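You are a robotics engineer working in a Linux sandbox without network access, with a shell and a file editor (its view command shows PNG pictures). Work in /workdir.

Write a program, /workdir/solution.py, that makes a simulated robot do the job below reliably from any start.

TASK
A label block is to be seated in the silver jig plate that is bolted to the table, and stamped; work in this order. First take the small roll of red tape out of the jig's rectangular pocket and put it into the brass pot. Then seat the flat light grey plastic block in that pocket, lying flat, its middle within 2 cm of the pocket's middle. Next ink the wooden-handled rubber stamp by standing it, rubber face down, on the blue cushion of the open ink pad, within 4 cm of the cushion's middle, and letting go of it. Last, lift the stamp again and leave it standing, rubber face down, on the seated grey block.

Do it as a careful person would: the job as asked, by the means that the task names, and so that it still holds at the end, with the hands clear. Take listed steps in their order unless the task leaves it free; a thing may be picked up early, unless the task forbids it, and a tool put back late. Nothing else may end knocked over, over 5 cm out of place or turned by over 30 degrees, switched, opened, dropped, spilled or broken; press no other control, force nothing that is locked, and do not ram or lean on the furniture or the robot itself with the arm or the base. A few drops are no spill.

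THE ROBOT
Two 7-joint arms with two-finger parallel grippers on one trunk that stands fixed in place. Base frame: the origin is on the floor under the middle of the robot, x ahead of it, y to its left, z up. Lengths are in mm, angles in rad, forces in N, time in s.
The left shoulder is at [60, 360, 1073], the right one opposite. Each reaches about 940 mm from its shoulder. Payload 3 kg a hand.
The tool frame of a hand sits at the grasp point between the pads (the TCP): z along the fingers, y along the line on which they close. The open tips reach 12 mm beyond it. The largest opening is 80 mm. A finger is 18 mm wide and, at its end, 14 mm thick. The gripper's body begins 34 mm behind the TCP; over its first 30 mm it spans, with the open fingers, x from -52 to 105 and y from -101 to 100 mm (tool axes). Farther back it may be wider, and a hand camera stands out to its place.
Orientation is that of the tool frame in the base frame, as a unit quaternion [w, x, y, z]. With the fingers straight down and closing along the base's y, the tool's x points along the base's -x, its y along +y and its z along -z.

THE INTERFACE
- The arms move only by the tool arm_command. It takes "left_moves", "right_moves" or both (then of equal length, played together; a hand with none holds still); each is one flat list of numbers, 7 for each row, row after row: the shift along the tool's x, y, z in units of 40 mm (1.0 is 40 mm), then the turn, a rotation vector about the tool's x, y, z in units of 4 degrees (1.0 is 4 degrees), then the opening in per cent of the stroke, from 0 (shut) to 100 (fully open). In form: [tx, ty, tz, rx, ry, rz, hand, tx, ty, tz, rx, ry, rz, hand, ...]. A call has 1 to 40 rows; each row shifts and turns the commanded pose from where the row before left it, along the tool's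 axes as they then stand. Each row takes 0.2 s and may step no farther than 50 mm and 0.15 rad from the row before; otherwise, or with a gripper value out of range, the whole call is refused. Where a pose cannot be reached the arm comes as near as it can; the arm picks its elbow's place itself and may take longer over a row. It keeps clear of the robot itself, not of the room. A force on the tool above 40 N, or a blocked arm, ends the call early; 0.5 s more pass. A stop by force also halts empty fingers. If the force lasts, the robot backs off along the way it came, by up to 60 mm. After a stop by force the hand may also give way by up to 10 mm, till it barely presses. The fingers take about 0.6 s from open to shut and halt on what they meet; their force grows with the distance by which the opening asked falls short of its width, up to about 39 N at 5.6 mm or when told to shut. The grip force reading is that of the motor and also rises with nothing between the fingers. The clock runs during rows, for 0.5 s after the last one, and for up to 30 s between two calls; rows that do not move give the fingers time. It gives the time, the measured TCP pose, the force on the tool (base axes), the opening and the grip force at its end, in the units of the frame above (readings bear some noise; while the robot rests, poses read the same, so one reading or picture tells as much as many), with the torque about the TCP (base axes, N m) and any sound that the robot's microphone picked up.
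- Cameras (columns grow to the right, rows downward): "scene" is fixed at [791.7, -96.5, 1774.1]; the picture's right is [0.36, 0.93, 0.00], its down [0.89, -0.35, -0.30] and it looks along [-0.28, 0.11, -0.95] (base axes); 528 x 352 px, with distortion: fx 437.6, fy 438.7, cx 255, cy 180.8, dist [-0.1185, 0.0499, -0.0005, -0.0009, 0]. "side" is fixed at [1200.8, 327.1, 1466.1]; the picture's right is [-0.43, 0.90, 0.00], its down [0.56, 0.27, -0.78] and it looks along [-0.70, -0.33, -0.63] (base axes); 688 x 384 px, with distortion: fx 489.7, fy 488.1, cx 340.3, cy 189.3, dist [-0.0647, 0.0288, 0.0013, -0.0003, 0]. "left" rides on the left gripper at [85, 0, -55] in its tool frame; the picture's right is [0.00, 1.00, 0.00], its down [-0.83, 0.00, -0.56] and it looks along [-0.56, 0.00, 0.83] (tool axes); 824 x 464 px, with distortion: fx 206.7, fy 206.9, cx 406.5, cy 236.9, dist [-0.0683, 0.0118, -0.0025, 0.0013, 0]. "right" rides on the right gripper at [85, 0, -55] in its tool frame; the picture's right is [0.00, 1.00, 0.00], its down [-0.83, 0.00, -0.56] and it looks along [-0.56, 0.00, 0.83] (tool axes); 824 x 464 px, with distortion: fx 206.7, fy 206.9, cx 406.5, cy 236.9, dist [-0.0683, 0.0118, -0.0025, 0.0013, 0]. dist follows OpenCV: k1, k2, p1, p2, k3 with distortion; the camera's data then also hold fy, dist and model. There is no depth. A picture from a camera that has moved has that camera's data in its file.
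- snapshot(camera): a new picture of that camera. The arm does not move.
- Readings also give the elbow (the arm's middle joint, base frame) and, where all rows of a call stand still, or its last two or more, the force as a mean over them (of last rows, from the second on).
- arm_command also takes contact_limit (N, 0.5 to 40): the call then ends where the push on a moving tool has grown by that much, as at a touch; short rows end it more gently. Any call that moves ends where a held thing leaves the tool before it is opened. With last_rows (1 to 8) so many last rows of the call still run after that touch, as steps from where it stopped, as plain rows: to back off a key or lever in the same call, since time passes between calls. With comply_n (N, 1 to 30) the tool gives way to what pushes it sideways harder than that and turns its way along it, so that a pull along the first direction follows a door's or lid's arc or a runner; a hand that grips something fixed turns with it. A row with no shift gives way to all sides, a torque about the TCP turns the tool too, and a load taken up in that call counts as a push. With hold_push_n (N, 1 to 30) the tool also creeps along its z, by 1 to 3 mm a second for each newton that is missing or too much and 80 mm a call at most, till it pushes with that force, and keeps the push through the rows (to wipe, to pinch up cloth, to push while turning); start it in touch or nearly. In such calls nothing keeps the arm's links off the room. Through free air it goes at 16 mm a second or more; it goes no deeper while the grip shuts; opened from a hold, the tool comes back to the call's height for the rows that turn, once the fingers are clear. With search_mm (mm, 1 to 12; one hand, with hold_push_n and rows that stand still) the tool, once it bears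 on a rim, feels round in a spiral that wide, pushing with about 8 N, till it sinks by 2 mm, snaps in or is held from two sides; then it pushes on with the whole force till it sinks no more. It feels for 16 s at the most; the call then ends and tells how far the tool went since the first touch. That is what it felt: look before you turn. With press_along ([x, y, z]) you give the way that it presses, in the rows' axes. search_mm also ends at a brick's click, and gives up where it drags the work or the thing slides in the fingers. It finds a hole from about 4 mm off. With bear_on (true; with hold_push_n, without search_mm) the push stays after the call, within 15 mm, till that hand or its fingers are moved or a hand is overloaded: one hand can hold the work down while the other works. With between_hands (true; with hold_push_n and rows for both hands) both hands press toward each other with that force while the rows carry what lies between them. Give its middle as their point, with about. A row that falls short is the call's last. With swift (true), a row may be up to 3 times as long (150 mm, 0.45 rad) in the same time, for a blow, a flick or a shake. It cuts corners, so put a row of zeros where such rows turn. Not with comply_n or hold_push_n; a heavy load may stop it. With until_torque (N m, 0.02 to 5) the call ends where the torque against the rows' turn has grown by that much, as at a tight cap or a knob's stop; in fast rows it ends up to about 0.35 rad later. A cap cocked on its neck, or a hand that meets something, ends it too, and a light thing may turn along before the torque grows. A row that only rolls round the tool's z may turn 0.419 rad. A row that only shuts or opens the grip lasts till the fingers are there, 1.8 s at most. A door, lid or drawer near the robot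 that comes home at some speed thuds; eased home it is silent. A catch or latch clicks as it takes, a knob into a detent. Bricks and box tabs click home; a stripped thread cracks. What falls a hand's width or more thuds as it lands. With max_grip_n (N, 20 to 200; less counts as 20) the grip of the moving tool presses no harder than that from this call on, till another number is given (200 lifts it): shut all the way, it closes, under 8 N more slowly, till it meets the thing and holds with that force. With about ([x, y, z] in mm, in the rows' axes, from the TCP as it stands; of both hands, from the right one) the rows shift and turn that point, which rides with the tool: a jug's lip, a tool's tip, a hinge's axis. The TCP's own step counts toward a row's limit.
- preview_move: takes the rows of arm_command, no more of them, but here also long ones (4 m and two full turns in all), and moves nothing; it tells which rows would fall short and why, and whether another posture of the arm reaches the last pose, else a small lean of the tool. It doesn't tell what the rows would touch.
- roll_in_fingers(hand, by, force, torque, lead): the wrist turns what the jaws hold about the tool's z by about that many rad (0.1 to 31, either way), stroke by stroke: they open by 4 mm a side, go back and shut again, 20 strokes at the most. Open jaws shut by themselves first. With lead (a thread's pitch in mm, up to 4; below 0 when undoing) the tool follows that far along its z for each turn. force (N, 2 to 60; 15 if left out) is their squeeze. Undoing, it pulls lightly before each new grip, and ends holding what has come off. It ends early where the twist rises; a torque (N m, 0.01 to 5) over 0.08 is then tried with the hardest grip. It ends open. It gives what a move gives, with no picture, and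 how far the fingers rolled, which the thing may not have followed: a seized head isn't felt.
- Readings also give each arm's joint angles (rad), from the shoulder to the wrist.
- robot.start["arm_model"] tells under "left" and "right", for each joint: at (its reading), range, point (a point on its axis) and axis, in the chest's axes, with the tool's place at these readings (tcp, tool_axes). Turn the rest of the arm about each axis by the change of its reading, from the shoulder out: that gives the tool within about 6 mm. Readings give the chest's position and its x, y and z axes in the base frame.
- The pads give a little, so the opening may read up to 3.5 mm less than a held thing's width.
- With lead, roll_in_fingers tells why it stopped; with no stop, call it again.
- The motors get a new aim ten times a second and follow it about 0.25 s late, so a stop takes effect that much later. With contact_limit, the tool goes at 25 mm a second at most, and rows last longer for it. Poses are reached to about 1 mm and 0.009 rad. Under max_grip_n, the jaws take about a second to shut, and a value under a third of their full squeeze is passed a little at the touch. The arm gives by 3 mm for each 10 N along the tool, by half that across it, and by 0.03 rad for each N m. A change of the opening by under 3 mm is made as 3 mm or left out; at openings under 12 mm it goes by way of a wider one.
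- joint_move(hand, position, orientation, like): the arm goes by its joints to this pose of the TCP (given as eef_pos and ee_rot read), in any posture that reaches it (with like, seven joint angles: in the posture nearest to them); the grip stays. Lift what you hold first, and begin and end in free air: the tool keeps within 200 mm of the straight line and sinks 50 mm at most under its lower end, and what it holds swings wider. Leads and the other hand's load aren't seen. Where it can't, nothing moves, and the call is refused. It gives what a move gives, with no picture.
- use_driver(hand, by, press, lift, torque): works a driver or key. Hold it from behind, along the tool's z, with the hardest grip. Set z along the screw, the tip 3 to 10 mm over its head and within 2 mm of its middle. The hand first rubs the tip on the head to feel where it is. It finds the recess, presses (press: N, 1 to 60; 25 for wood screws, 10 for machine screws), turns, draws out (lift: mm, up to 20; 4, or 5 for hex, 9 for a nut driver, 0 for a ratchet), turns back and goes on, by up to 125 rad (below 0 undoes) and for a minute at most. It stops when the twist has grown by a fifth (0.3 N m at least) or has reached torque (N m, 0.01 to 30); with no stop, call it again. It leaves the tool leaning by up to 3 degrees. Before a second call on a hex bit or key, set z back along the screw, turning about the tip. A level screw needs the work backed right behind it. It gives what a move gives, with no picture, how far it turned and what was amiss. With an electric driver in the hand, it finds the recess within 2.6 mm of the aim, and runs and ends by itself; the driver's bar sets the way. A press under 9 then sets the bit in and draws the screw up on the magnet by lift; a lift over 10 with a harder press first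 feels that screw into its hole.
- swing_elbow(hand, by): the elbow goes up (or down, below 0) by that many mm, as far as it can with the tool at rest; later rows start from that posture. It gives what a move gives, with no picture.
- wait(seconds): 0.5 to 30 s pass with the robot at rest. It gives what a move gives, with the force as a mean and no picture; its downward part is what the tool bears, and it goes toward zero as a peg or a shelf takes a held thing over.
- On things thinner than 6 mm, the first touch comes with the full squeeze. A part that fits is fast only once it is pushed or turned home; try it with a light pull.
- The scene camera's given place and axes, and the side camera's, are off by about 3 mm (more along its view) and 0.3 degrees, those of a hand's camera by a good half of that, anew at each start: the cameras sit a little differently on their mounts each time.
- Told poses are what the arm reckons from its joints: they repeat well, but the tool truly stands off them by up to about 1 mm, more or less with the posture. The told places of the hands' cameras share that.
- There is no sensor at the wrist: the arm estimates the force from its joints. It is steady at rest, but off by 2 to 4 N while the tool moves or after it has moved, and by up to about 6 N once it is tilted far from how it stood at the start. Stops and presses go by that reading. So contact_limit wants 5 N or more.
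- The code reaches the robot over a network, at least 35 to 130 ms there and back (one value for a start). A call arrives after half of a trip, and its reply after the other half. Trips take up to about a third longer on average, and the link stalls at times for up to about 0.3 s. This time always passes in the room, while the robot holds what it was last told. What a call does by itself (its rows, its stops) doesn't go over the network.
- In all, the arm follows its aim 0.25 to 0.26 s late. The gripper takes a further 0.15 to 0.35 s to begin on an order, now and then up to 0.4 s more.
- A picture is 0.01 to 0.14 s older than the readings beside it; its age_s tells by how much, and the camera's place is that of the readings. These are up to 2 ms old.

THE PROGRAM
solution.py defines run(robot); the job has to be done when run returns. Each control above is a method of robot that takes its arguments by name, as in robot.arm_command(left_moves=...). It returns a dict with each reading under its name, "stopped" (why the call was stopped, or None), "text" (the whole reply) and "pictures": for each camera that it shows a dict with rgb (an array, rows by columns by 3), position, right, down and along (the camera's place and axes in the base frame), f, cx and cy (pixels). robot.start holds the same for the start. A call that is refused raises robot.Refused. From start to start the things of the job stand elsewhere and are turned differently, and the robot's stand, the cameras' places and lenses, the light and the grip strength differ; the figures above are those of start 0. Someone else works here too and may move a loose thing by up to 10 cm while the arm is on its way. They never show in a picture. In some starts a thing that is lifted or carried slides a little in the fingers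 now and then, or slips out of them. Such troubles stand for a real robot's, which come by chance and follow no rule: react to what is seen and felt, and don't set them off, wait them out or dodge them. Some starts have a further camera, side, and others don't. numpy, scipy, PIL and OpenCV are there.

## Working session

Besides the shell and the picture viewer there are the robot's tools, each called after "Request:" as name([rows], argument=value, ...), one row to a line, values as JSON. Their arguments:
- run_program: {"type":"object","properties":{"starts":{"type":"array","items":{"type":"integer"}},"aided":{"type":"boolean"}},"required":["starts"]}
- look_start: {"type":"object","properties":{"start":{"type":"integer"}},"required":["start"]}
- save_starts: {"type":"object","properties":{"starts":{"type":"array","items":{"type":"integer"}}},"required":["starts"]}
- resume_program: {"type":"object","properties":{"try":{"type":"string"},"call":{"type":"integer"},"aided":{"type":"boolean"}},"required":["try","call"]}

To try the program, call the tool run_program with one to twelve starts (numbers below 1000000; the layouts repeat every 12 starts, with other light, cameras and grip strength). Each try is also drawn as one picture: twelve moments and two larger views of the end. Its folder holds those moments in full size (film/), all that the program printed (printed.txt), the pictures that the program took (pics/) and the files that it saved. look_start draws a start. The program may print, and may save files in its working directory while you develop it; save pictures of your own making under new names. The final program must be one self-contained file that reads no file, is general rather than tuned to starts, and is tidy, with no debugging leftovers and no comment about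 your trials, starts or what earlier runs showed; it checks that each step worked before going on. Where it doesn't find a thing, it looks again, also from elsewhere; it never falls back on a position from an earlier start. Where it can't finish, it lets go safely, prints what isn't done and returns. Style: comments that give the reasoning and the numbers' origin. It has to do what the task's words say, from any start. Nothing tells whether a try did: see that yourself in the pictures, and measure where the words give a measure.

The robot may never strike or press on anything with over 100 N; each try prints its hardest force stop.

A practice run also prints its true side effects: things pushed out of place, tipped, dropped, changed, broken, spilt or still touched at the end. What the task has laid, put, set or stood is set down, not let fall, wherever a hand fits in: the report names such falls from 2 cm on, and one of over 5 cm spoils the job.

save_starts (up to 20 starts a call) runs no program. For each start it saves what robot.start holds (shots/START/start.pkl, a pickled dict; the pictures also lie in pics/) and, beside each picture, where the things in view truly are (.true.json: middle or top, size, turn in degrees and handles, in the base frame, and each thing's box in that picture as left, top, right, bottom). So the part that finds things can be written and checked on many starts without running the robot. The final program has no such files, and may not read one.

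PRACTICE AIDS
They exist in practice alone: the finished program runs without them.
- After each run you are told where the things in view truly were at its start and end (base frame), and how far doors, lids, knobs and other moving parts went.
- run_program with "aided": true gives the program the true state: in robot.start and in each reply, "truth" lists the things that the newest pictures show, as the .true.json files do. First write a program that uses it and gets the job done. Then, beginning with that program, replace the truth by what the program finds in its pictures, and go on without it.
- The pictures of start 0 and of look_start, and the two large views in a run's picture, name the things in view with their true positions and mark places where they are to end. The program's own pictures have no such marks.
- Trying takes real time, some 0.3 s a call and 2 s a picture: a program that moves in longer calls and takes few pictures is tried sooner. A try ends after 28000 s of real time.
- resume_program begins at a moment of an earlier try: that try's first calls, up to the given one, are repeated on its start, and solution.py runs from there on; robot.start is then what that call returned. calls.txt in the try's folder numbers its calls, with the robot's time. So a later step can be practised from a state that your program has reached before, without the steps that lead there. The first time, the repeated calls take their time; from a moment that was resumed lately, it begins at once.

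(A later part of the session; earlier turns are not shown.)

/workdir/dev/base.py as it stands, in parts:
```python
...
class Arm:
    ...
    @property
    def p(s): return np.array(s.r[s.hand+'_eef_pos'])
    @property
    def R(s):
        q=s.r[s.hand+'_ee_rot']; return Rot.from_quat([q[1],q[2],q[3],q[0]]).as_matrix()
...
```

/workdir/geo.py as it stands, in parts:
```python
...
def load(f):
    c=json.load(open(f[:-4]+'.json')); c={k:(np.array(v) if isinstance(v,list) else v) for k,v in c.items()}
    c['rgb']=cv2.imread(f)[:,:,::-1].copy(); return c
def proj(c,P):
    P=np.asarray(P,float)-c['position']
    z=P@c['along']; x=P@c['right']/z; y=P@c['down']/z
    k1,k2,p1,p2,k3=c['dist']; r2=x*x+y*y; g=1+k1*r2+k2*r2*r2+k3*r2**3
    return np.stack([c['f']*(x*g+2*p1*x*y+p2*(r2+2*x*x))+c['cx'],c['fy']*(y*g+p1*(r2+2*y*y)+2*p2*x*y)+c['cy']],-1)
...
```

```bash
cd /workdir; python3 - <<'E'
import pickle,os,numpy as np
np.set_printoptions(precision=2, suppress=True, linewidth=200)
for s in sorted(int(x) for x in os.listdir('shots')):
    st=pickle.load(open(f'shots/{s}/start.pkl','rb'))
    P=st['pictures']
    if s<20 and s%12!=5: continue
    print(s,s%12,''.join(k[:2] for k in P),P['scene']['position'],P['scene']['f'],P['scene']['rgb'].shape[:2],P['right']['f'],P['left']['f'],st['right_ee_rot'] if s%12==5 else '',st['left_ee_rot'] if s%12==5 else '')
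E
```

```text
5 5 scrilesi [ 253.9 -473.7 1894.3] 431.6 (352, 528) 206.7 206.7 [0.0, 0.0, 1.0, 0.0] [0.0, -0.001, 1.0, 0.0]
17 5 scrilesi [ 552.5 -575.9 1871.1] 418.5 (352, 528) 206.7 206.7 [0.0, 0.0, 1.0, 0.0] [0.0, -0.001, 1.0, 0.0]
20 8 scrilesi [ 521.6  106.1 1785.1] 399.4 (352, 528) 206.7 206.7  
21 9 scrilesi [ 700.8  157.2 1813.2] 345.7 (352, 528) 206.7 206.7  
22 10 scrilesi [ 748.7  -95.2 1830.8] 373.1 (352, 528) 206.7 206.7  
23 11 scrilesi [ 652.  -125.1 1810.4] 389.7 (352, 528) 206.7 206.7  
24 0 scrilesi [ 767.3  294.6 1755. ] 375.3 (352, 528) 206.7 206.7  
25 1 scrilesi [ 645.9  171.5 1822.8] 353.5 (352, 528) 206.7 206.7  
26 2 scrilesi [ 885.  -407.8 2096.1] 437.6 (352, 528) 206.7 206.7  
27 3 scrilesi [ 395.4   -7.6 1780.9] 437.6 (352, 528) 206.7 206.7  
28 4 scrilesi [ 665.8  184.2 1794. ] 356.2 (352, 528) 206.7 206.7  
29 5 scrilesi [ 215.6 -377.8 1914.1] 410.1 (352, 528) 206.7 206.7 [-0.001, 0.0, 1.0, 0.0] [0.0, 0.0, 1.0, 0.0]
30 6 scrilesi [ 709.5  109.  1862.5] 396.6 (352, 528) 206.7 206.7  
31 7 scrilesi [ 798.8 -103.3 1801.4] 437.6 (352, 528) 206.7 206.7  
32 8 scrilesi [ 613.   137.7 1785. ] 382.2 (352, 528) 206.7 206.7  
33 9 scrilesi [ 722.3   45.4 1822.3] 437.6 (352, 528) 206.7 206.7  
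34 10 scrilesi [ 817.4   58.  1829.5] 396.9 (352, 528) 206.7 206.7  
35 11 scrilesi [ 592.3  150.  1803. ] 360.1 (352, 528) 206.7 206.7  
36 0 scrilesi [ 638.6  137.9 1805.4] 382.5 (352, 528) 206.7 206.7  
37 1 scrilesi [ 886.2  181.  1770.5] 416.9 (352, 528) 206.7 206.7  
38 2 scrilesi [ 595.4  -88.2 1839.4] 368.6 (352, 528) 206.7 206.7  
39 3 scrilesi [ 615.4 -179.3 2137.1] 437.6 (352, 528) 206.7 206.7  
1040 8 scrilesi [ 620.4   42.8 1798.3] 399.7 (352, 528) 206.7 206.7  
1041 9 scrilesi [ 740.7   27.1 1819.3] 437.6 (352, 528) 206.7 206.7  
1042 10 scrilesi [ 831.2   98.1 1824.6] 400.8 (352, 528) 206.7 206.7  
1043 11 scrilesi [ 754.2  -27.5 1812.6] 415.2 (352, 528) 206.7 206.7  
1044 0 scrilesi [ 788.6   12.5 1791.3] 437.6 (352, 528) 206.7 206.7  
1045 1 scrilesi [ 716.7   72.7 1827.8] 407.1 (352, 528) 206.7 206.7  
1046 2 scrilesi [ 630.   112.4 1831.5] 349.0 (352, 528) 206.7 206.7  
1047 3 scrilesi [ 717.5 -148.8 1773.8] 437.6 (352, 528) 206.7 206.7  
1048 4 scrilesi [ 683.2  179.3 1794.7] 354.3 (352, 528) 206.7 206.7  
1049 5 scrilesi [ 578.3 -422.4 1802.4] 437.6 (352, 528) 206.7 206.7 [-0.001, 0.001, 1.0, 0.0] [0.0, 0.0, 1.0, 0.0]
1050 6 scrilesi [ 800.9  396.4 1797.7] 319.8 (352, 528) 206.7 206.7  
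1051 7 scrilesi [ 898.4  -98.6 1772.3] 437.6 (352, 528) 206.7 206.7  
77777 5 scrilesi [ 491.8 -361.5 1879.5] 427.0 (352, 528) 206.7 206.7 [0.0, 0.0, 1.0, -0.001] [0.0, 0.0, 1.0, 0.0]
88888 4 scrilesi [ 742.3  -60.7 1798. ] 373.8 (352, 528) 206.7 206.7  
99999 3 scrilesi [ 832.8 -128.1 1753. ] 431.0 (352, 528) 206.7 206.7  
123456 0 scrilesi [ 650.4   -0.6 1809.9] 401.7 (352, 528) 206.7 206.7  
234567 3 scrilesi [ 665.5  -18.  1791.8] 410.6 (352, 528) 206.7 206.7  
345678 6 scrilesi [ 759.5  390.  1806.7] 306.1 (352, 528) 206.7 206.7  
456789 9 scrilesi [ 710.3  162.3 1810.7] 347.2 (352, 528) 206.7 206.7  
567893 5 scrilesi [ 702.9 -301.7 1766.2] 435.4 (352, 528) 206.7 206.7 [0.002, -0.002, 1.0, 0.001] [0.0, 0.0, 1.0, 0.0]
```

```bash
cd /workdir; cat > data.py <<'E'
import json,glob,pickle,os,numpy as np
def starts(): return sorted(int(x) for x in os.listdir('shots'))
_lay={}
def truth_of(s):
    k=s%12
    if k not in _lay:
        T={}
        for s2 in starts():
            if s2%12==k:
                for f in glob.glob(f'shots/{s2}/pics/*.true.json'):
                    for t in json.load(open(f))['things']: T[t['name']+('_top' if 'top' in t else '')]=t
        N={'insulating tape':'tape','brass oil pot':'pot','plastic test coupon':'block','pocket of the coupon jig_top':'jig','rubber stamp':'stamp','ink pad_top':'cushion','ink pad':'pad','spindle tool':'spindle'}
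        _lay[k]={N[n]:np.array(t.get('centre',t.get('top'))+[t['yaw']]) for n,t in T.items() if n in N}
    return _lay[k]
def start(s): return pickle.load(open(f'shots/{s}/start.pkl','rb'))
E
python3 - <<'E'
from geo import *; from data import *
import matplotlib
E
python3 - <<'E'
from geo import *; from data import *
np.set_printoptions(precision=2, suppress=True, linewidth=200)
def wb(rgb):
    L=np.log(cv2.GaussianBlur(rgb.astype(np.float32),(0,0),0.7)+4)
    a=L[...,0]-L[...,1]; b=L[...,2]-L[...,1]; l=L[...,1]
    m=(l>np.log(70))&(rgb.max(2)<250)
    c=np.array([0.03,-0.03])
    for r in (0.15,0.1,0.06,0.04):
        k=m&(np.hypot(a-c[0],b-c[1])<r); c=np.array([np.median(a[k]),np.median(b[k])])
    return a-c[0],b-c[1],l,c
S={}
for s in starts():
    st=start(s);T=truth_of(s)
    for cam in('scene','right','left'):
        c=st['pictures'][cam]; a,b,l,w=wb(c['rgb'])
        S.setdefault((cam=='scene','wb'),[]).append([*w,0])
        if cam!='scene':
            S.setdefault((False,'body'),[]).append([np.median(x[420:460,300:520]) for x in(a,b,l)])
        j=T['jig']; y=np.radians(j[3]); u=np.array([np.cos(y),np.sin(y),0]); n=np.array([-u[1],u[0],0])
        pts={'tape':T['tape'][:3]+[0,0,10]+26*u,'pot':T['pot'][:3]+[0,0,40],'block':T['block'][:3]+[0,0,6]+45*u,'jig':j[:3]+[0,0,5]-73*u,'stamp':T['stamp'][:3]+[0,0,26],'cushion':T['cushion'][:3],'table':j[:3]+[0,0,-10]+100*n-30*u,'table2':j[:3]+[0,0,-10]+100*n-230*u,'lid':2*T['pad'][:3]-T['cushion'][:3],'floor':j[:3]-150*n-200*u}
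        sp=j[:3]+239*n-573*u; pts['spindle']=np.array([sp[0],sp[1],900])+60*u
        for k,P in pts.items():
            if (P-c['position'])@c['along']<50: continue
            uv=proj(c,P).round().astype(int)
            if 2<uv[0]<a.shape[1]-2 and 2<uv[1]<(a.shape[0]-2 if cam=='scene' else 285):
                S.setdefault((cam=='scene',k),[]).append([x[uv[1],uv[0]] for x in(a,b,l)])
for k,v in sorted(S.items()):
    v=np.array(v); print('scene' if k[0] else 'hand ',k[1].ljust(8),len(v),'a',np.percentile(v[:,0],[3,15,50,85,97]),'b',np.percentile(v[:,1],[3,15,50,85,97]),'L',np.exp(np.percentile(v[:,2],[3,50,97])).round())
E
```

```text
hand  block    119 a [-0.02 -0.02 -0.02 -0.01 -0.01] b [-0.    0.    0.01  0.02  0.02] L [150. 196. 233.]
hand  body     120 a [-0. -0.  0.  0.  0.] b [-0.01 -0.01 -0.01 -0.   -0.  ] L [111. 136. 173.]
hand  cushion  116 a [-0.45 -0.43 -0.35 -0.21 -0.17] b [0.34 0.4  0.5  0.57 0.59] L [ 77. 104. 148.]
hand  floor    117 a [-0.02 -0.01  0.    0.02  0.03] b [-0.1  -0.06 -0.    0.01  0.02] L [ 51.  97. 147.]
hand  jig      118 a [-0.08 -0.03 -0.    0.04  0.11] b [-0.03 -0.01  0.01  0.04  0.07] L [114. 187. 259.]
hand  lid      115 a [-0.01 -0.01  0.    0.01  0.02] b [0.01 0.01 0.02 0.03 0.04] L [ 70. 105. 155.]
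hand  pot      103 a [0.18 0.23 0.26 0.28 0.3 ] b [-1.41 -1.33 -1.21 -1.03 -0.87] L [32. 43. 63.]
hand  spindle  6 a [0.01 0.02 0.02 0.02 0.03] b [-0.06 -0.06 -0.06 -0.05 -0.05] L [112. 130. 146.]
hand  stamp    77 a [0.17 0.2  0.23 0.24 0.25] b [-0.38 -0.35 -0.33 -0.3  -0.28] L [123. 164. 205.]
hand  table    117 a [0.13 0.16 0.19 0.2  0.21] b [-0.09 -0.08 -0.06 -0.04 -0.03] L [54. 68. 94.]
hand  table2   115 a [0.1  0.16 0.17 0.19 0.19] b [-0.08 -0.07 -0.05 -0.04 -0.02] L [59. 76. 99.]
hand  tape     117 a [0.28 0.56 0.83 0.95 1.08] b [-0.15 -0.14 -0.07 -0.02 -0.  ] L [ 51.  74. 132.]
hand  wb       120 a [-0.    0.01  0.05  0.08  0.11] b [-0.12 -0.11 -0.07 -0.04 -0.02] L [1. 1. 1.]
scene block    60 a [-0.03 -0.02 -0.02 -0.01 -0.01] b [-0.01 -0.01  0.    0.01  0.01] L [148. 188. 228.]
scene cushion  60 a [-0.47 -0.47 -0.45 -0.42 -0.41] b [0.54 0.55 0.57 0.58 0.6 ] L [ 70.  89. 120.]
scene floor    60 a [-0.01 -0.01  0.    0.01  0.01] b [-0.02 -0.01 -0.    0.01  0.03] L [ 51. 117. 156.]
scene jig      60 a [-0.06 -0.04 -0.02 -0.    0.  ] b [-0.01  0.01  0.02  0.04  0.07] L [135. 220. 257.]
scene lid      60 a [-0.01 -0.01 -0.    0.    0.01] b [0.01 0.01 0.02 0.03 0.04] L [ 82. 116. 152.]
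scene pot      60 a [0.12 0.13 0.15 0.17 0.19] b [-0.89 -0.69 -0.65 -0.61 -0.59] L [ 61. 115. 162.]
scene spindle  45 a [0.02 0.02 0.03 0.04 0.05] b [-0.1  -0.1  -0.09 -0.08 -0.07] L [ 82. 108. 135.]
scene stamp    60 a [0.2  0.22 0.23 0.24 0.26] b [-0.4  -0.38 -0.35 -0.34 -0.31] L [129. 160. 199.]
scene table    60 a [0.15 0.18 0.19 0.21 0.22] b [-0.1  -0.08 -0.07 -0.05 -0.04] L [50. 63. 87.]
scene table2   60 a [0.13 0.14 0.16 0.18 0.19] b [-0.19 -0.07 -0.05 -0.04 -0.03] L [58. 76. 99.]
scene tape     60 a [0.19 0.33 0.61 0.85 0.95] b [-0.17 -0.13 -0.09 -0.02  0.02] L [ 54.  88. 154.]
scene wb       60 a [-0.01  0.01  0.04  0.07  0.09] b [-0.11 -0.09 -0.06 -0.02  0.  ] L [1. 1. 1.]Traceback (most recent call last):
  File "<stdin>", line 2, in <module>
ModuleNotFoundError: No module named 'matplotlib'
```

```bash
cd /workdir; cat > cls.py <<'E'
from geo import *; from data import *
import sys
def wb(rgb):
    L=np.log(cv2.GaussianBlur(rgb.astype(np.float32),(0,0),0.7)+4)
    a=L[...,0]-L[...,1]; b=L[...,2]-L[...,1]; l=L[...,1]
    m=(l>np.log(70))&(rgb.max(2)<250)
    c=np.array([0.04,-0.06])
    for r in (0.12,0.08,0.05,0.04):
        k=m&(np.hypot(a-c[0],b-c[1])<r); c=np.array([np.median(a[k]),np.median(b[k])])
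    return a-c[0],b-c[1],l,c
def cm(rgb):
    a,b,l,c=wb(rgb); o=np.zeros(rgb.shape,np.uint8)
    g=np.hypot(a,b)<0.06
    o[g]=np.exp(l[g])[:,None].clip(0,255)
    o[(a>0.07)&(a<0.42)&(-b<0.8*a)]=(40,40,110)
    o[(a>0.42)&(-b<0.5*a)]=(0,0,255)
    o[(b<-0.35)&(a>0.1*-b)&(a<0.42*-b)]=(0,255,255)
    o[(b<-0.18)&(a>0.42*-b)&(a<1.1*-b)]=(0,140,255)
    o[(b>0.2)&(a<-0.08)]=(255,80,0)
    return o
if __name__=='__main__':
    ims=[cv2.imread(f) for f in sys.argv[1:]]
    rows=[np.hstack([i,cm(i[:,:,::-1].copy())]) for i in ims]
    W=max(r.shape[1] for r in rows)
    cv2.imwrite('/tmp/g.png',np.vstack([cv2.copyMakeBorder(r,0,0,0,W-r.shape[1],0) for r in rows]))
E
python3 cls.py shots/3/pics/000_scene.png shots/2/pics/000_left.png runs/002_start0/pics/010_right.png runs/002_start0/pics/020_right.png
```

```text
(no output)
```

View /tmp/g.png

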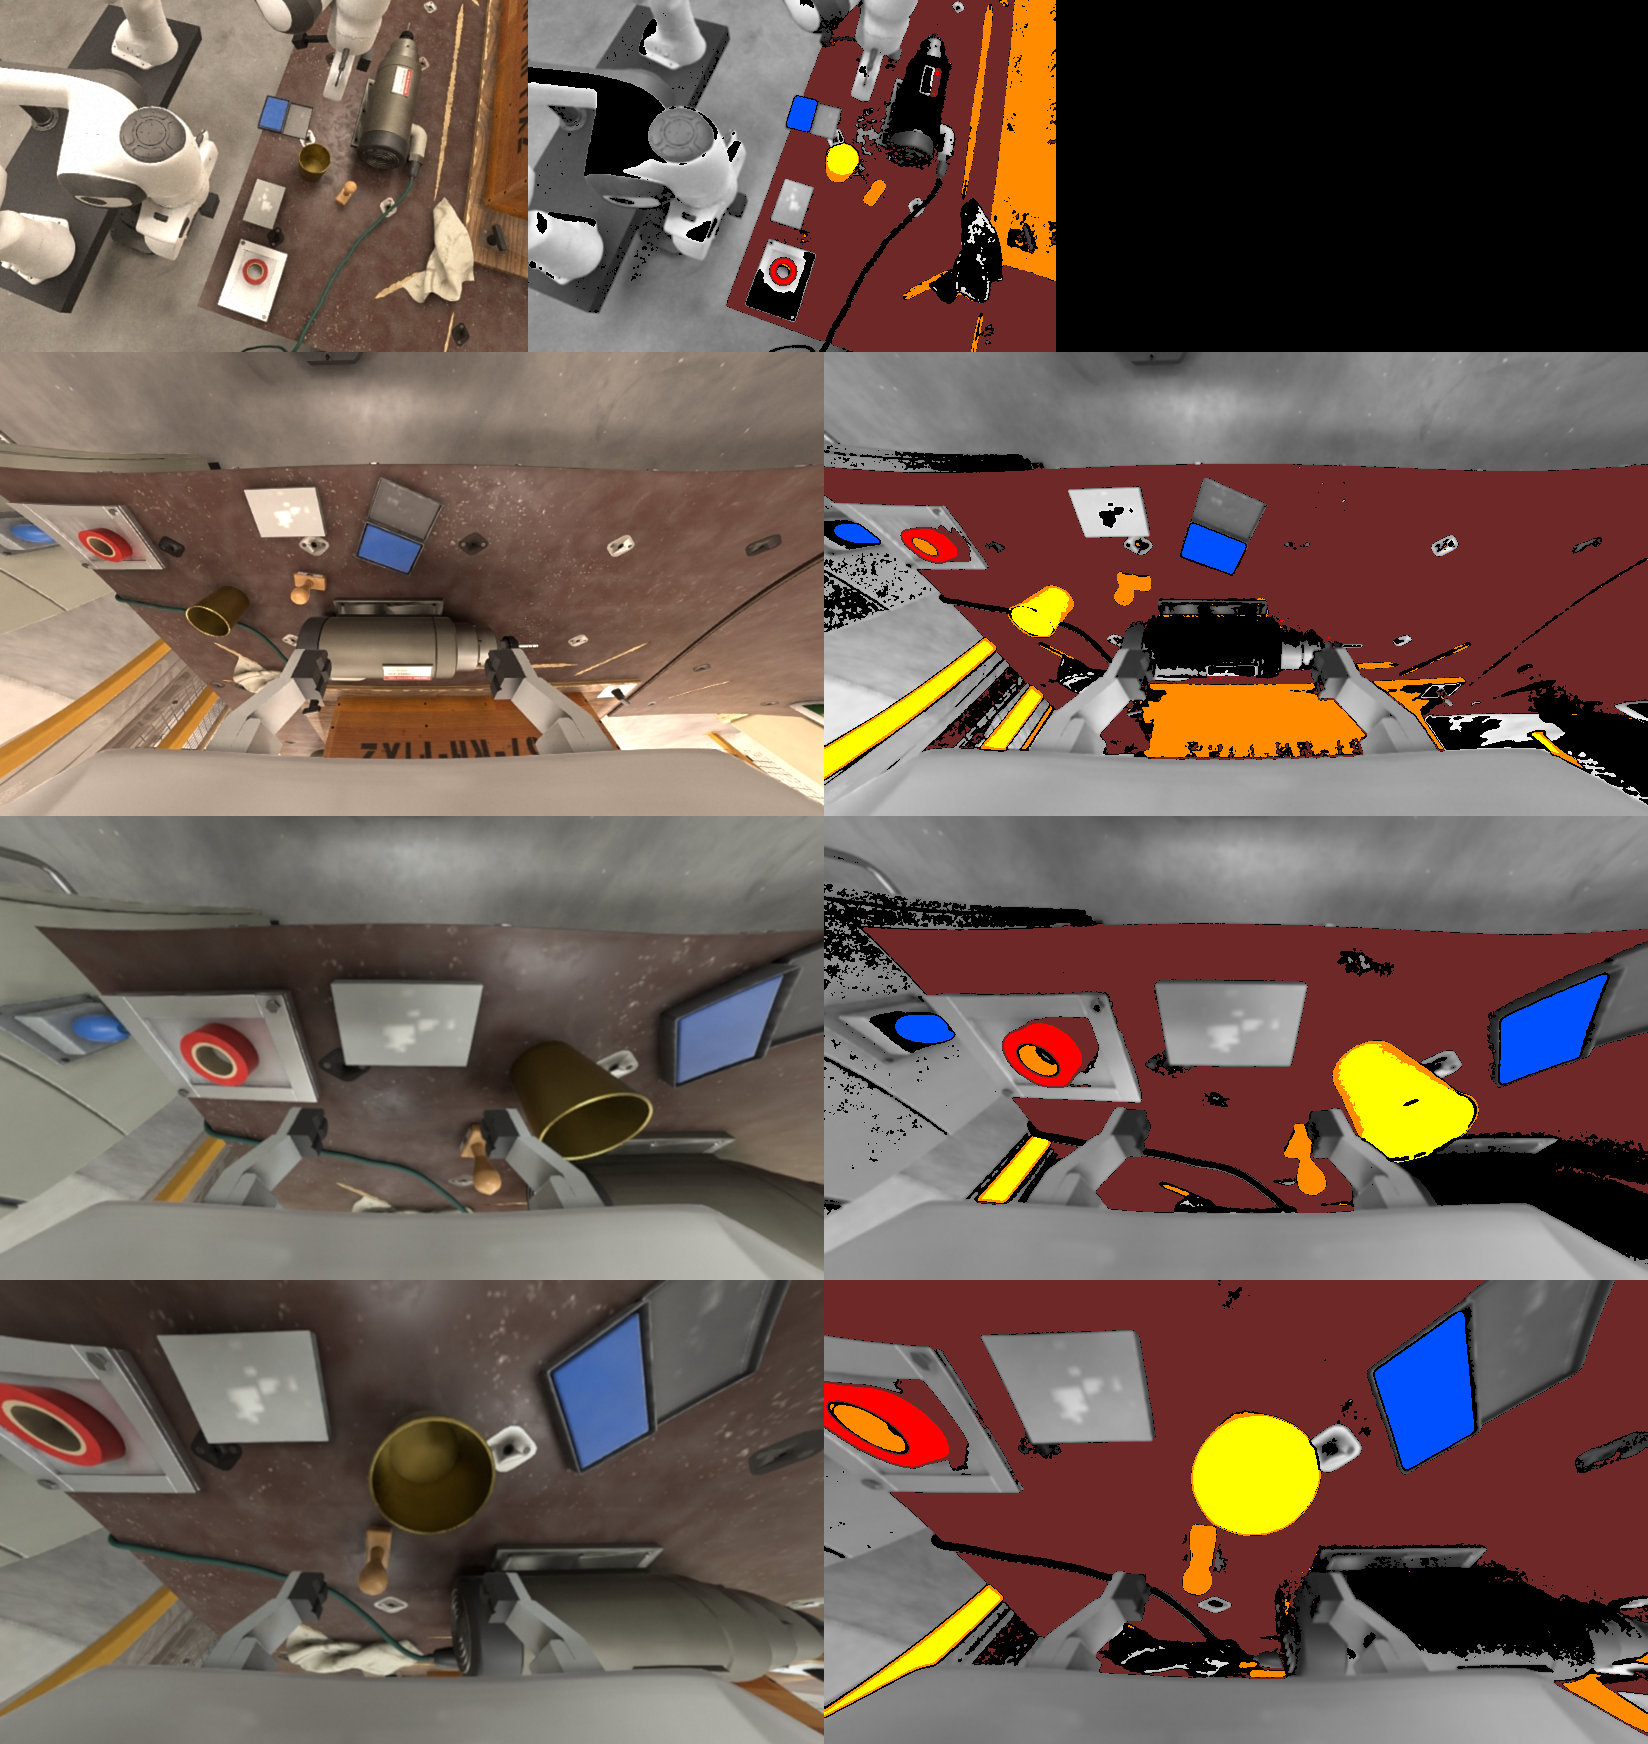

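```bash
cd /workdir; python3 - <<'E'
from geo import *
def vert(c,P,w,z0,z1,res=0.16,g=10):
    d=np.array(P)-c['position'][:2]; d/=np.linalg.norm(d); s=np.array([d[1],-d[0]])
    Z,S=np.meshgrid(np.arange(z1,z0,-res),np.arange(-w,w,res),indexing='ij')
    uv=proj(c,np.stack([P[0]+S*s[0],P[1]+S*s[1],Z],-1)).astype(np.float32)
    im=cv2.remap(c['rgb'],uv[...,0],uv[...,1],cv2.INTER_CUBIC)[:,:,::-1].copy()
    for z in range(z0,z1,g):
        cv2.putText(im,str(z),(0,int((z1-z)/res)),0,0.4,(0,255,255),1)
        for t in range(-w,w,g): cv2.circle(im,(int((t+w)/res),int((z1-z)/res)),1,(0,255,0),-1)
    return im
a=vert(load('runs/006_start0/pics/069_right.png'),[802,83],40,770,880)
b=vert(load('runs/002_start0/pics/004_right.png'),[802,83],40,770,880)
c=vert(load('runs/004_start0/pics/045_right.png'),[682,135],50,770,880)
top=np.hstack([a,b,c])
# finger side face, x=9 plane in the tool frame
from data import *
from scipy.spatial.transform import Rotation as Rot
ims=[]
for s,h in[(0,'right'),(1,'right'),(2,'left'),(3,'left')]:
    st=start(s);c=st['pictures'][h];q=st[h+'_ee_rot'];R=Rot.from_quat(q[1:]+q[:1]).as_matrix();p=np.array(st[h+'_eef_pos'])
    print(R.T@(c['position']-p), (R.T@c['along']).round(4).tolist())
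    res=0.2
    Z,Y=np.meshgrid(np.arange(20,-40,-res),np.arange(-80,80,res),indexing='ij')
    uv=proj(c,p+np.stack([Y*0+9,Y,Z],-1)@R.T).astype(np.float32)
    im=cv2.remap(c['rgb'],uv[...,0],uv[...,1],cv2.INTER_CUBIC)[:,:,::-1].copy()
    for z in range(-30,20,10):
        for t in range(-80,80,10): cv2.circle(im,(int((t+80)/res),int((20-z)/res)),1,(0,255,0),-1)
    ims.append(im)
bot=np.vstack([np.hstack(ims[:2]),np.hstack(ims[2:])])
cv2.imwrite('/tmp/g.png',np.vstack([top[:,:1600],bot]))
E
```

```text
[ 85.2  -1.3 -55.4] [-0.5644, -0.001, 0.8255]
[ 84.3  -0.3 -55.2] [-0.5627, 0.0024, 0.8266]
[ 86.1   0.2 -55.2] [-0.5628, -0.001, 0.8266]
[ 84.9   1.1 -55. ] [-0.562, 0.0012, 0.8271]
```

View /tmp/g.png

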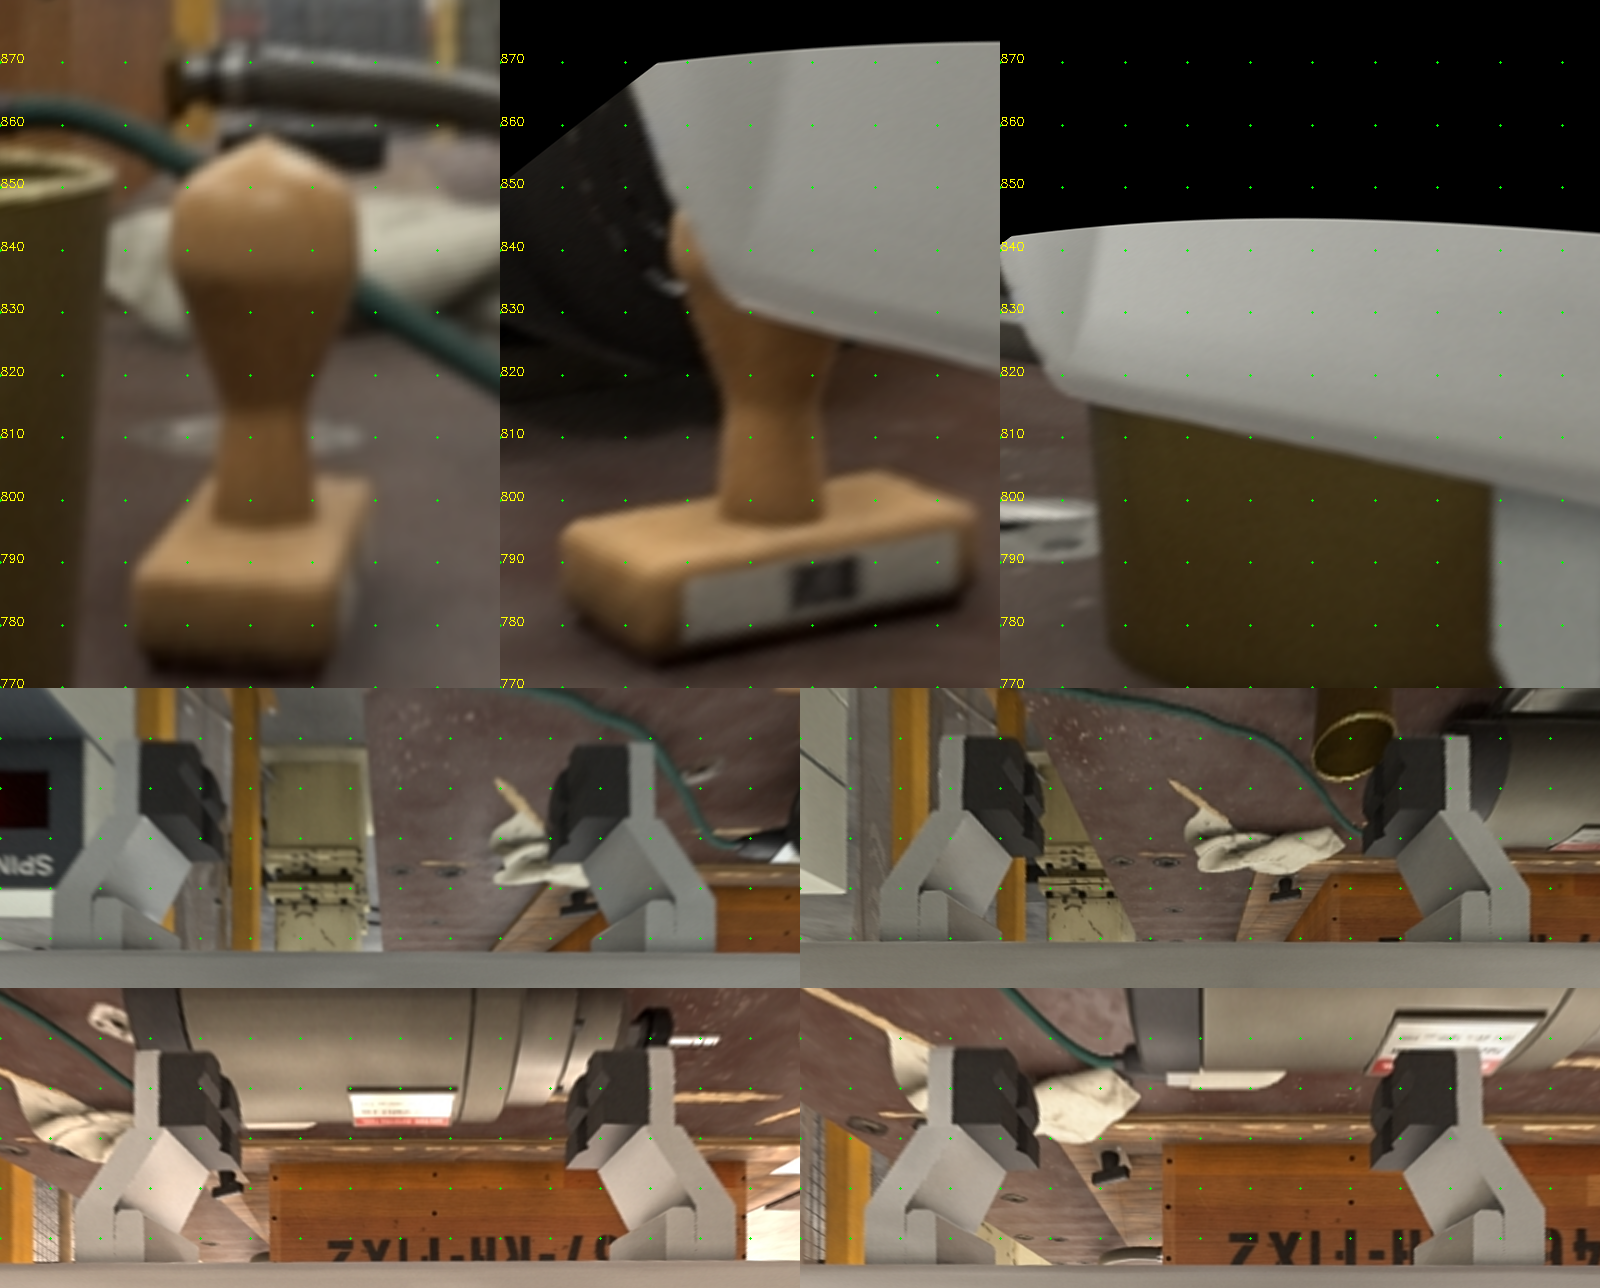

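```bash
cd /workdir && ls && cat data.py geo.py cls.py grid.py && cat dev/base.py
```

```text
cls.py
data.py
dev
geo.py
grid.py
mont.py
pics
runs
shots
solution.py
start0
summ.py
import json,glob,pickle,os,numpy as np
def starts(): return sorted(int(x) for x in os.listdir('shots'))
_lay={}
def truth_of(s):
    k=s%12
    if k not in _lay:
        T={}
        for s2 in starts():
            if s2%12==k:
                for f in glob.glob(f'shots/{s2}/pics/*.true.json'):
                    for t in json.load(open(f))['things']: T[t['name']+('_top' if 'top' in t else '')]=t
        N={'insulating tape':'tape','brass oil pot':'pot','plastic test coupon':'block','pocket of the coupon jig_top':'jig','rubber stamp':'stamp','ink pad_top':'cushion','ink pad':'pad','spindle tool':'spindle'}
        _lay[k]={N[n]:np.array(t.get('centre',t.get('top'))+[t['yaw']]) for n,t in T.items() if n in N}
    return _lay[k]
def start(s): return pickle.load(open(f'shots/{s}/start.pkl','rb'))
import json,cv2,numpy as np
np.set_printoptions(precision=1, suppress=True, linewidth=200)
def load(f):
    c=json.load(open(f[:-4]+'.json')); c={k:(np.array(v) if isinstance(v,list) else v) for k,v in c.items()}
    c['rgb']=cv2.imread(f)[:,:,::-1].copy(); return c
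def proj(c,P):
    P=np.asarray(P,float)-c['position']
    z=P@c['along']; x=P@c['right']/z; y=P@c['down']/z
    k1,k2,p1,p2,k3=c['dist']; r2=x*x+y*y; g=1+k1*r2+k2*r2*r2+k3*r2**3
    return np.stack([c['f']*(x*g+2*p1*x*y+p2*(r2+2*x*x))+c['cx'],c['fy']*(y*g+p1*(r2+2*y*y)+2*p2*x*y)+c['cy']],-1)
def ray(c,uv):
    K=np.array([[c['f'],0,c['cx']],[0,c['fy'],c['cy']],[0,0,1]])
    n=cv2.undistortPointsIter(np.array(uv,float).reshape(-1,1,2),K,np.array(c['dist'],float),None,None,(3,50,1e-9)).reshape(-1,2)
    return n[:,:1]*c['right']+n[:,1:]*c['down']+c['along']
def onz(c,uv,z):
    d=ray(c,uv); return c['position']+d*((z-c['position'][2])/d[:,2:])
def ortho(c,x0,x1,y0,y1,z,res):
    X,Y=np.meshgrid(np.arange(x0,x1,res),np.arange(y0,y1,res),indexing='ij')
    uv=proj(c,np.stack([X,Y,X*0+z],-1)).astype(np.float32)
    return cv2.remap(c['rgb'],uv[...,0],uv[...,1],cv2.INTER_CUBIC)
def gridded(c,x0,x1,y0,y1,z,res,g=10):
    im=ortho(c,x0,x1,y0,y1,z,res)[:,:,::-1].copy()
    for x in range(int(np.ceil(x0/g))*g,int(x1),g):
        r=int((x-x0)/res); cv2.putText(im,str(x),(0,r),0,0.35,(0,255,255),1)
        for y in range(int(np.ceil(y0/g))*g,int(y1),g):
            cv2.circle(im,(int((y-y0)/res),r),1,(0,255,0),-1)
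    for y in range(int(np.ceil(y0/g))*g,int(y1),2*g): cv2.putText(im,str(y),(int((y-y0)/res),10),0,0.35,(0,255,255),1)
    return im
from geo import *; from data import *
import sys
def wb(rgb):
    L=np.log(cv2.GaussianBlur(rgb.astype(np.float32),(0,0),0.7)+4)
    a=L[...,0]-L[...,1]; b=L[...,2]-L[...,1]; l=L[...,1]
    m=(l>np.log(70))&(rgb.max(2)<250)
    c=np.array([0.04,-0.06])
    for r in (0.12,0.08,0.05,0.04):
        k=m&(np.hypot(a-c[0],b-c[1])<r); c=np.array([np.median(a[k]),np.median(b[k])])
    return a-c[0],b-c[1],l,c
def cm(rgb):
    a,b,l,c=wb(rgb); o=np.zeros(rgb.shape,np.uint8)
    g=np.hypot(a,b)<0.06
    o[g]=np.exp(l[g])[:,None].clip(0,255)
    o[(a>0.07)&(a<0.42)&(-b<0.8*a)]=(40,40,110)
    o[(a>0.42)&(-b<0.5*a)]=(0,0,255)
    o[(b<-0.35)&(a>0.1*-b)&(a<0.42*-b)]=(0,255,255)
    o[(b<-0.18)&(a>0.42*-b)&(a<1.1*-b)]=(0,140,255)
    o[(b>0.2)&(a<-0.08)]=(255,80,0)
    return o
if __name__=='__main__':
    ims=[cv2.imread(f) for f in sys.argv[1:]]
    rows=[np.hstack([i,cm(i[:,:,::-1].copy())]) for i in ims]
    W=max(r.shape[1] for r in rows)
    cv2.imwrite('/tmp/g.png',np.vstack([cv2.copyMakeBorder(r,0,0,0,W-r.shape[1],0) for r in rows]))
import sys,cv2,numpy as np
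# grid.py out ncols scale files...
out,n,sc=sys.argv[1],int(sys.argv[2]),float(sys.argv[3])
ims=[]
for f in sys.argv[4:]:
    crop=None
    if ':' in f: f,crop=f.split(':'); crop=[int(x) for x in crop.split(',')]
    im=cv2.imread(f)
    if crop: im=im[crop[1]:crop[3],crop[0]:crop[2]]
    im=cv2.resize(im,None,fx=sc,fy=sc,interpolation=cv2.INTER_CUBIC if sc>1 else cv2.INTER_AREA)
    cv2.putText(im,f.split('/')[-1][:-4],(3,14),0,0.5,(0,255,255),1)
    ims.append(im)
H=max(i.shape[0] for i in ims);W=max(i.shape[1] for i in ims)
ims=[cv2.copyMakeBorder(i,0,H-i.shape[0],0,W-i.shape[1],cv2.BORDER_CONSTANT) for i in ims]
while len(ims)%n: ims.append(ims[0]*0)
cv2.imwrite(out,np.vstack([np.hstack(ims[i:i+n]) for i in range(0,len(ims),n)]))
import numpy as np, cv2, pickle, time
from scipy.spatial.transform import Rotation as Rot
np.set_printoptions(precision=1, suppress=True, linewidth=200)
def down(yaw):
    # tool y along (−sin yaw, cos yaw); yaw 0: tool x = -X
    return Rot.from_euler('z', yaw, degrees=True).as_matrix() @ np.diag([-1.,1,-1])
def rot(axis, deg):
    axis=np.array(axis,float); return Rot.from_rotvec(axis/np.linalg.norm(axis)*np.radians(deg)).as_matrix()
class Arm:
    def __init__(s, robot, hand):
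        s.robot=robot; s.hand=hand; s.r=robot.start; s.open=min(100,s.r[hand+'_finger_gap']/0.8)
    @property
    def p(s): return np.array(s.r[s.hand+'_eef_pos'])
    @property
    def R(s):
        q=s.r[s.hand+'_ee_rot']; return Rot.from_quat([q[1],q[2],q[3],q[0]]).as_matrix()
    def rows(s, way, step=40, turn=0.12, opening=None):
        if opening is not None: s.open=opening
        p,R=s.p,s.R; rows=[]
        for p1,R1 in way:
            p1=p if p1 is None else np.array(p1,float); R1=R if R1 is None else R1
            rv=Rot.from_matrix(R.T@R1).as_rotvec()
            n=max(1,int(np.ceil(max(np.linalg.norm(p1-p)/step,np.linalg.norm(rv)/turn))))
            d=(p1-p)/n
            for i in range(n):
                rows.append(list(R.T@d/40)+list(np.degrees(rv/n)/4)+[s.open])
                R=R@Rot.from_rotvec(rv/n).as_matrix()
            p=p1
        return rows
    def send(s, rows, **kw):
        for i in range(0,len(rows),40):
            s.r=s.robot.arm_command(**{s.hand+'_moves':[float(x) for r in rows[i:i+40] for x in r]},**kw)
            if s.r['stopped']: break
        s.show()
        return s.r
    def show(s,tag=''):
        h=s.hand;r=s.r
        print(tag,h,'t',r['time_s'],'p',s.p,'z',np.round(s.R[:,2],3).tolist(),'F',r[h+'_force'],'T',r[h+'_ft_torque'],'gap',r[h+'_finger_gap'],'gf',r[h+'_grasp_force'],'stop',r['stopped'])
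    def go(s,p=None,R=None,opening=None,step=40,turn=0.12,**kw):
        return s.send(s.rows([(p,R)],step,turn,opening),**kw)
    def grip(s,opening,n=1,**kw):
        s.open=opening
        return s.send([[0]*6+[opening]]*n,**kw)
def truth(r,name,key='centre'):
    for t in r['truth']:
        if t['name']==name and key in t: return t
def tr(robot,name,cam='scene'):
    r=robot.snapshot(camera=cam); t=truth(r,name)
    print('   TRUTH',name,None if t is None else (t['centre'],t['yaw'],t['tilt'],t['foot_top_z'])); return t
```

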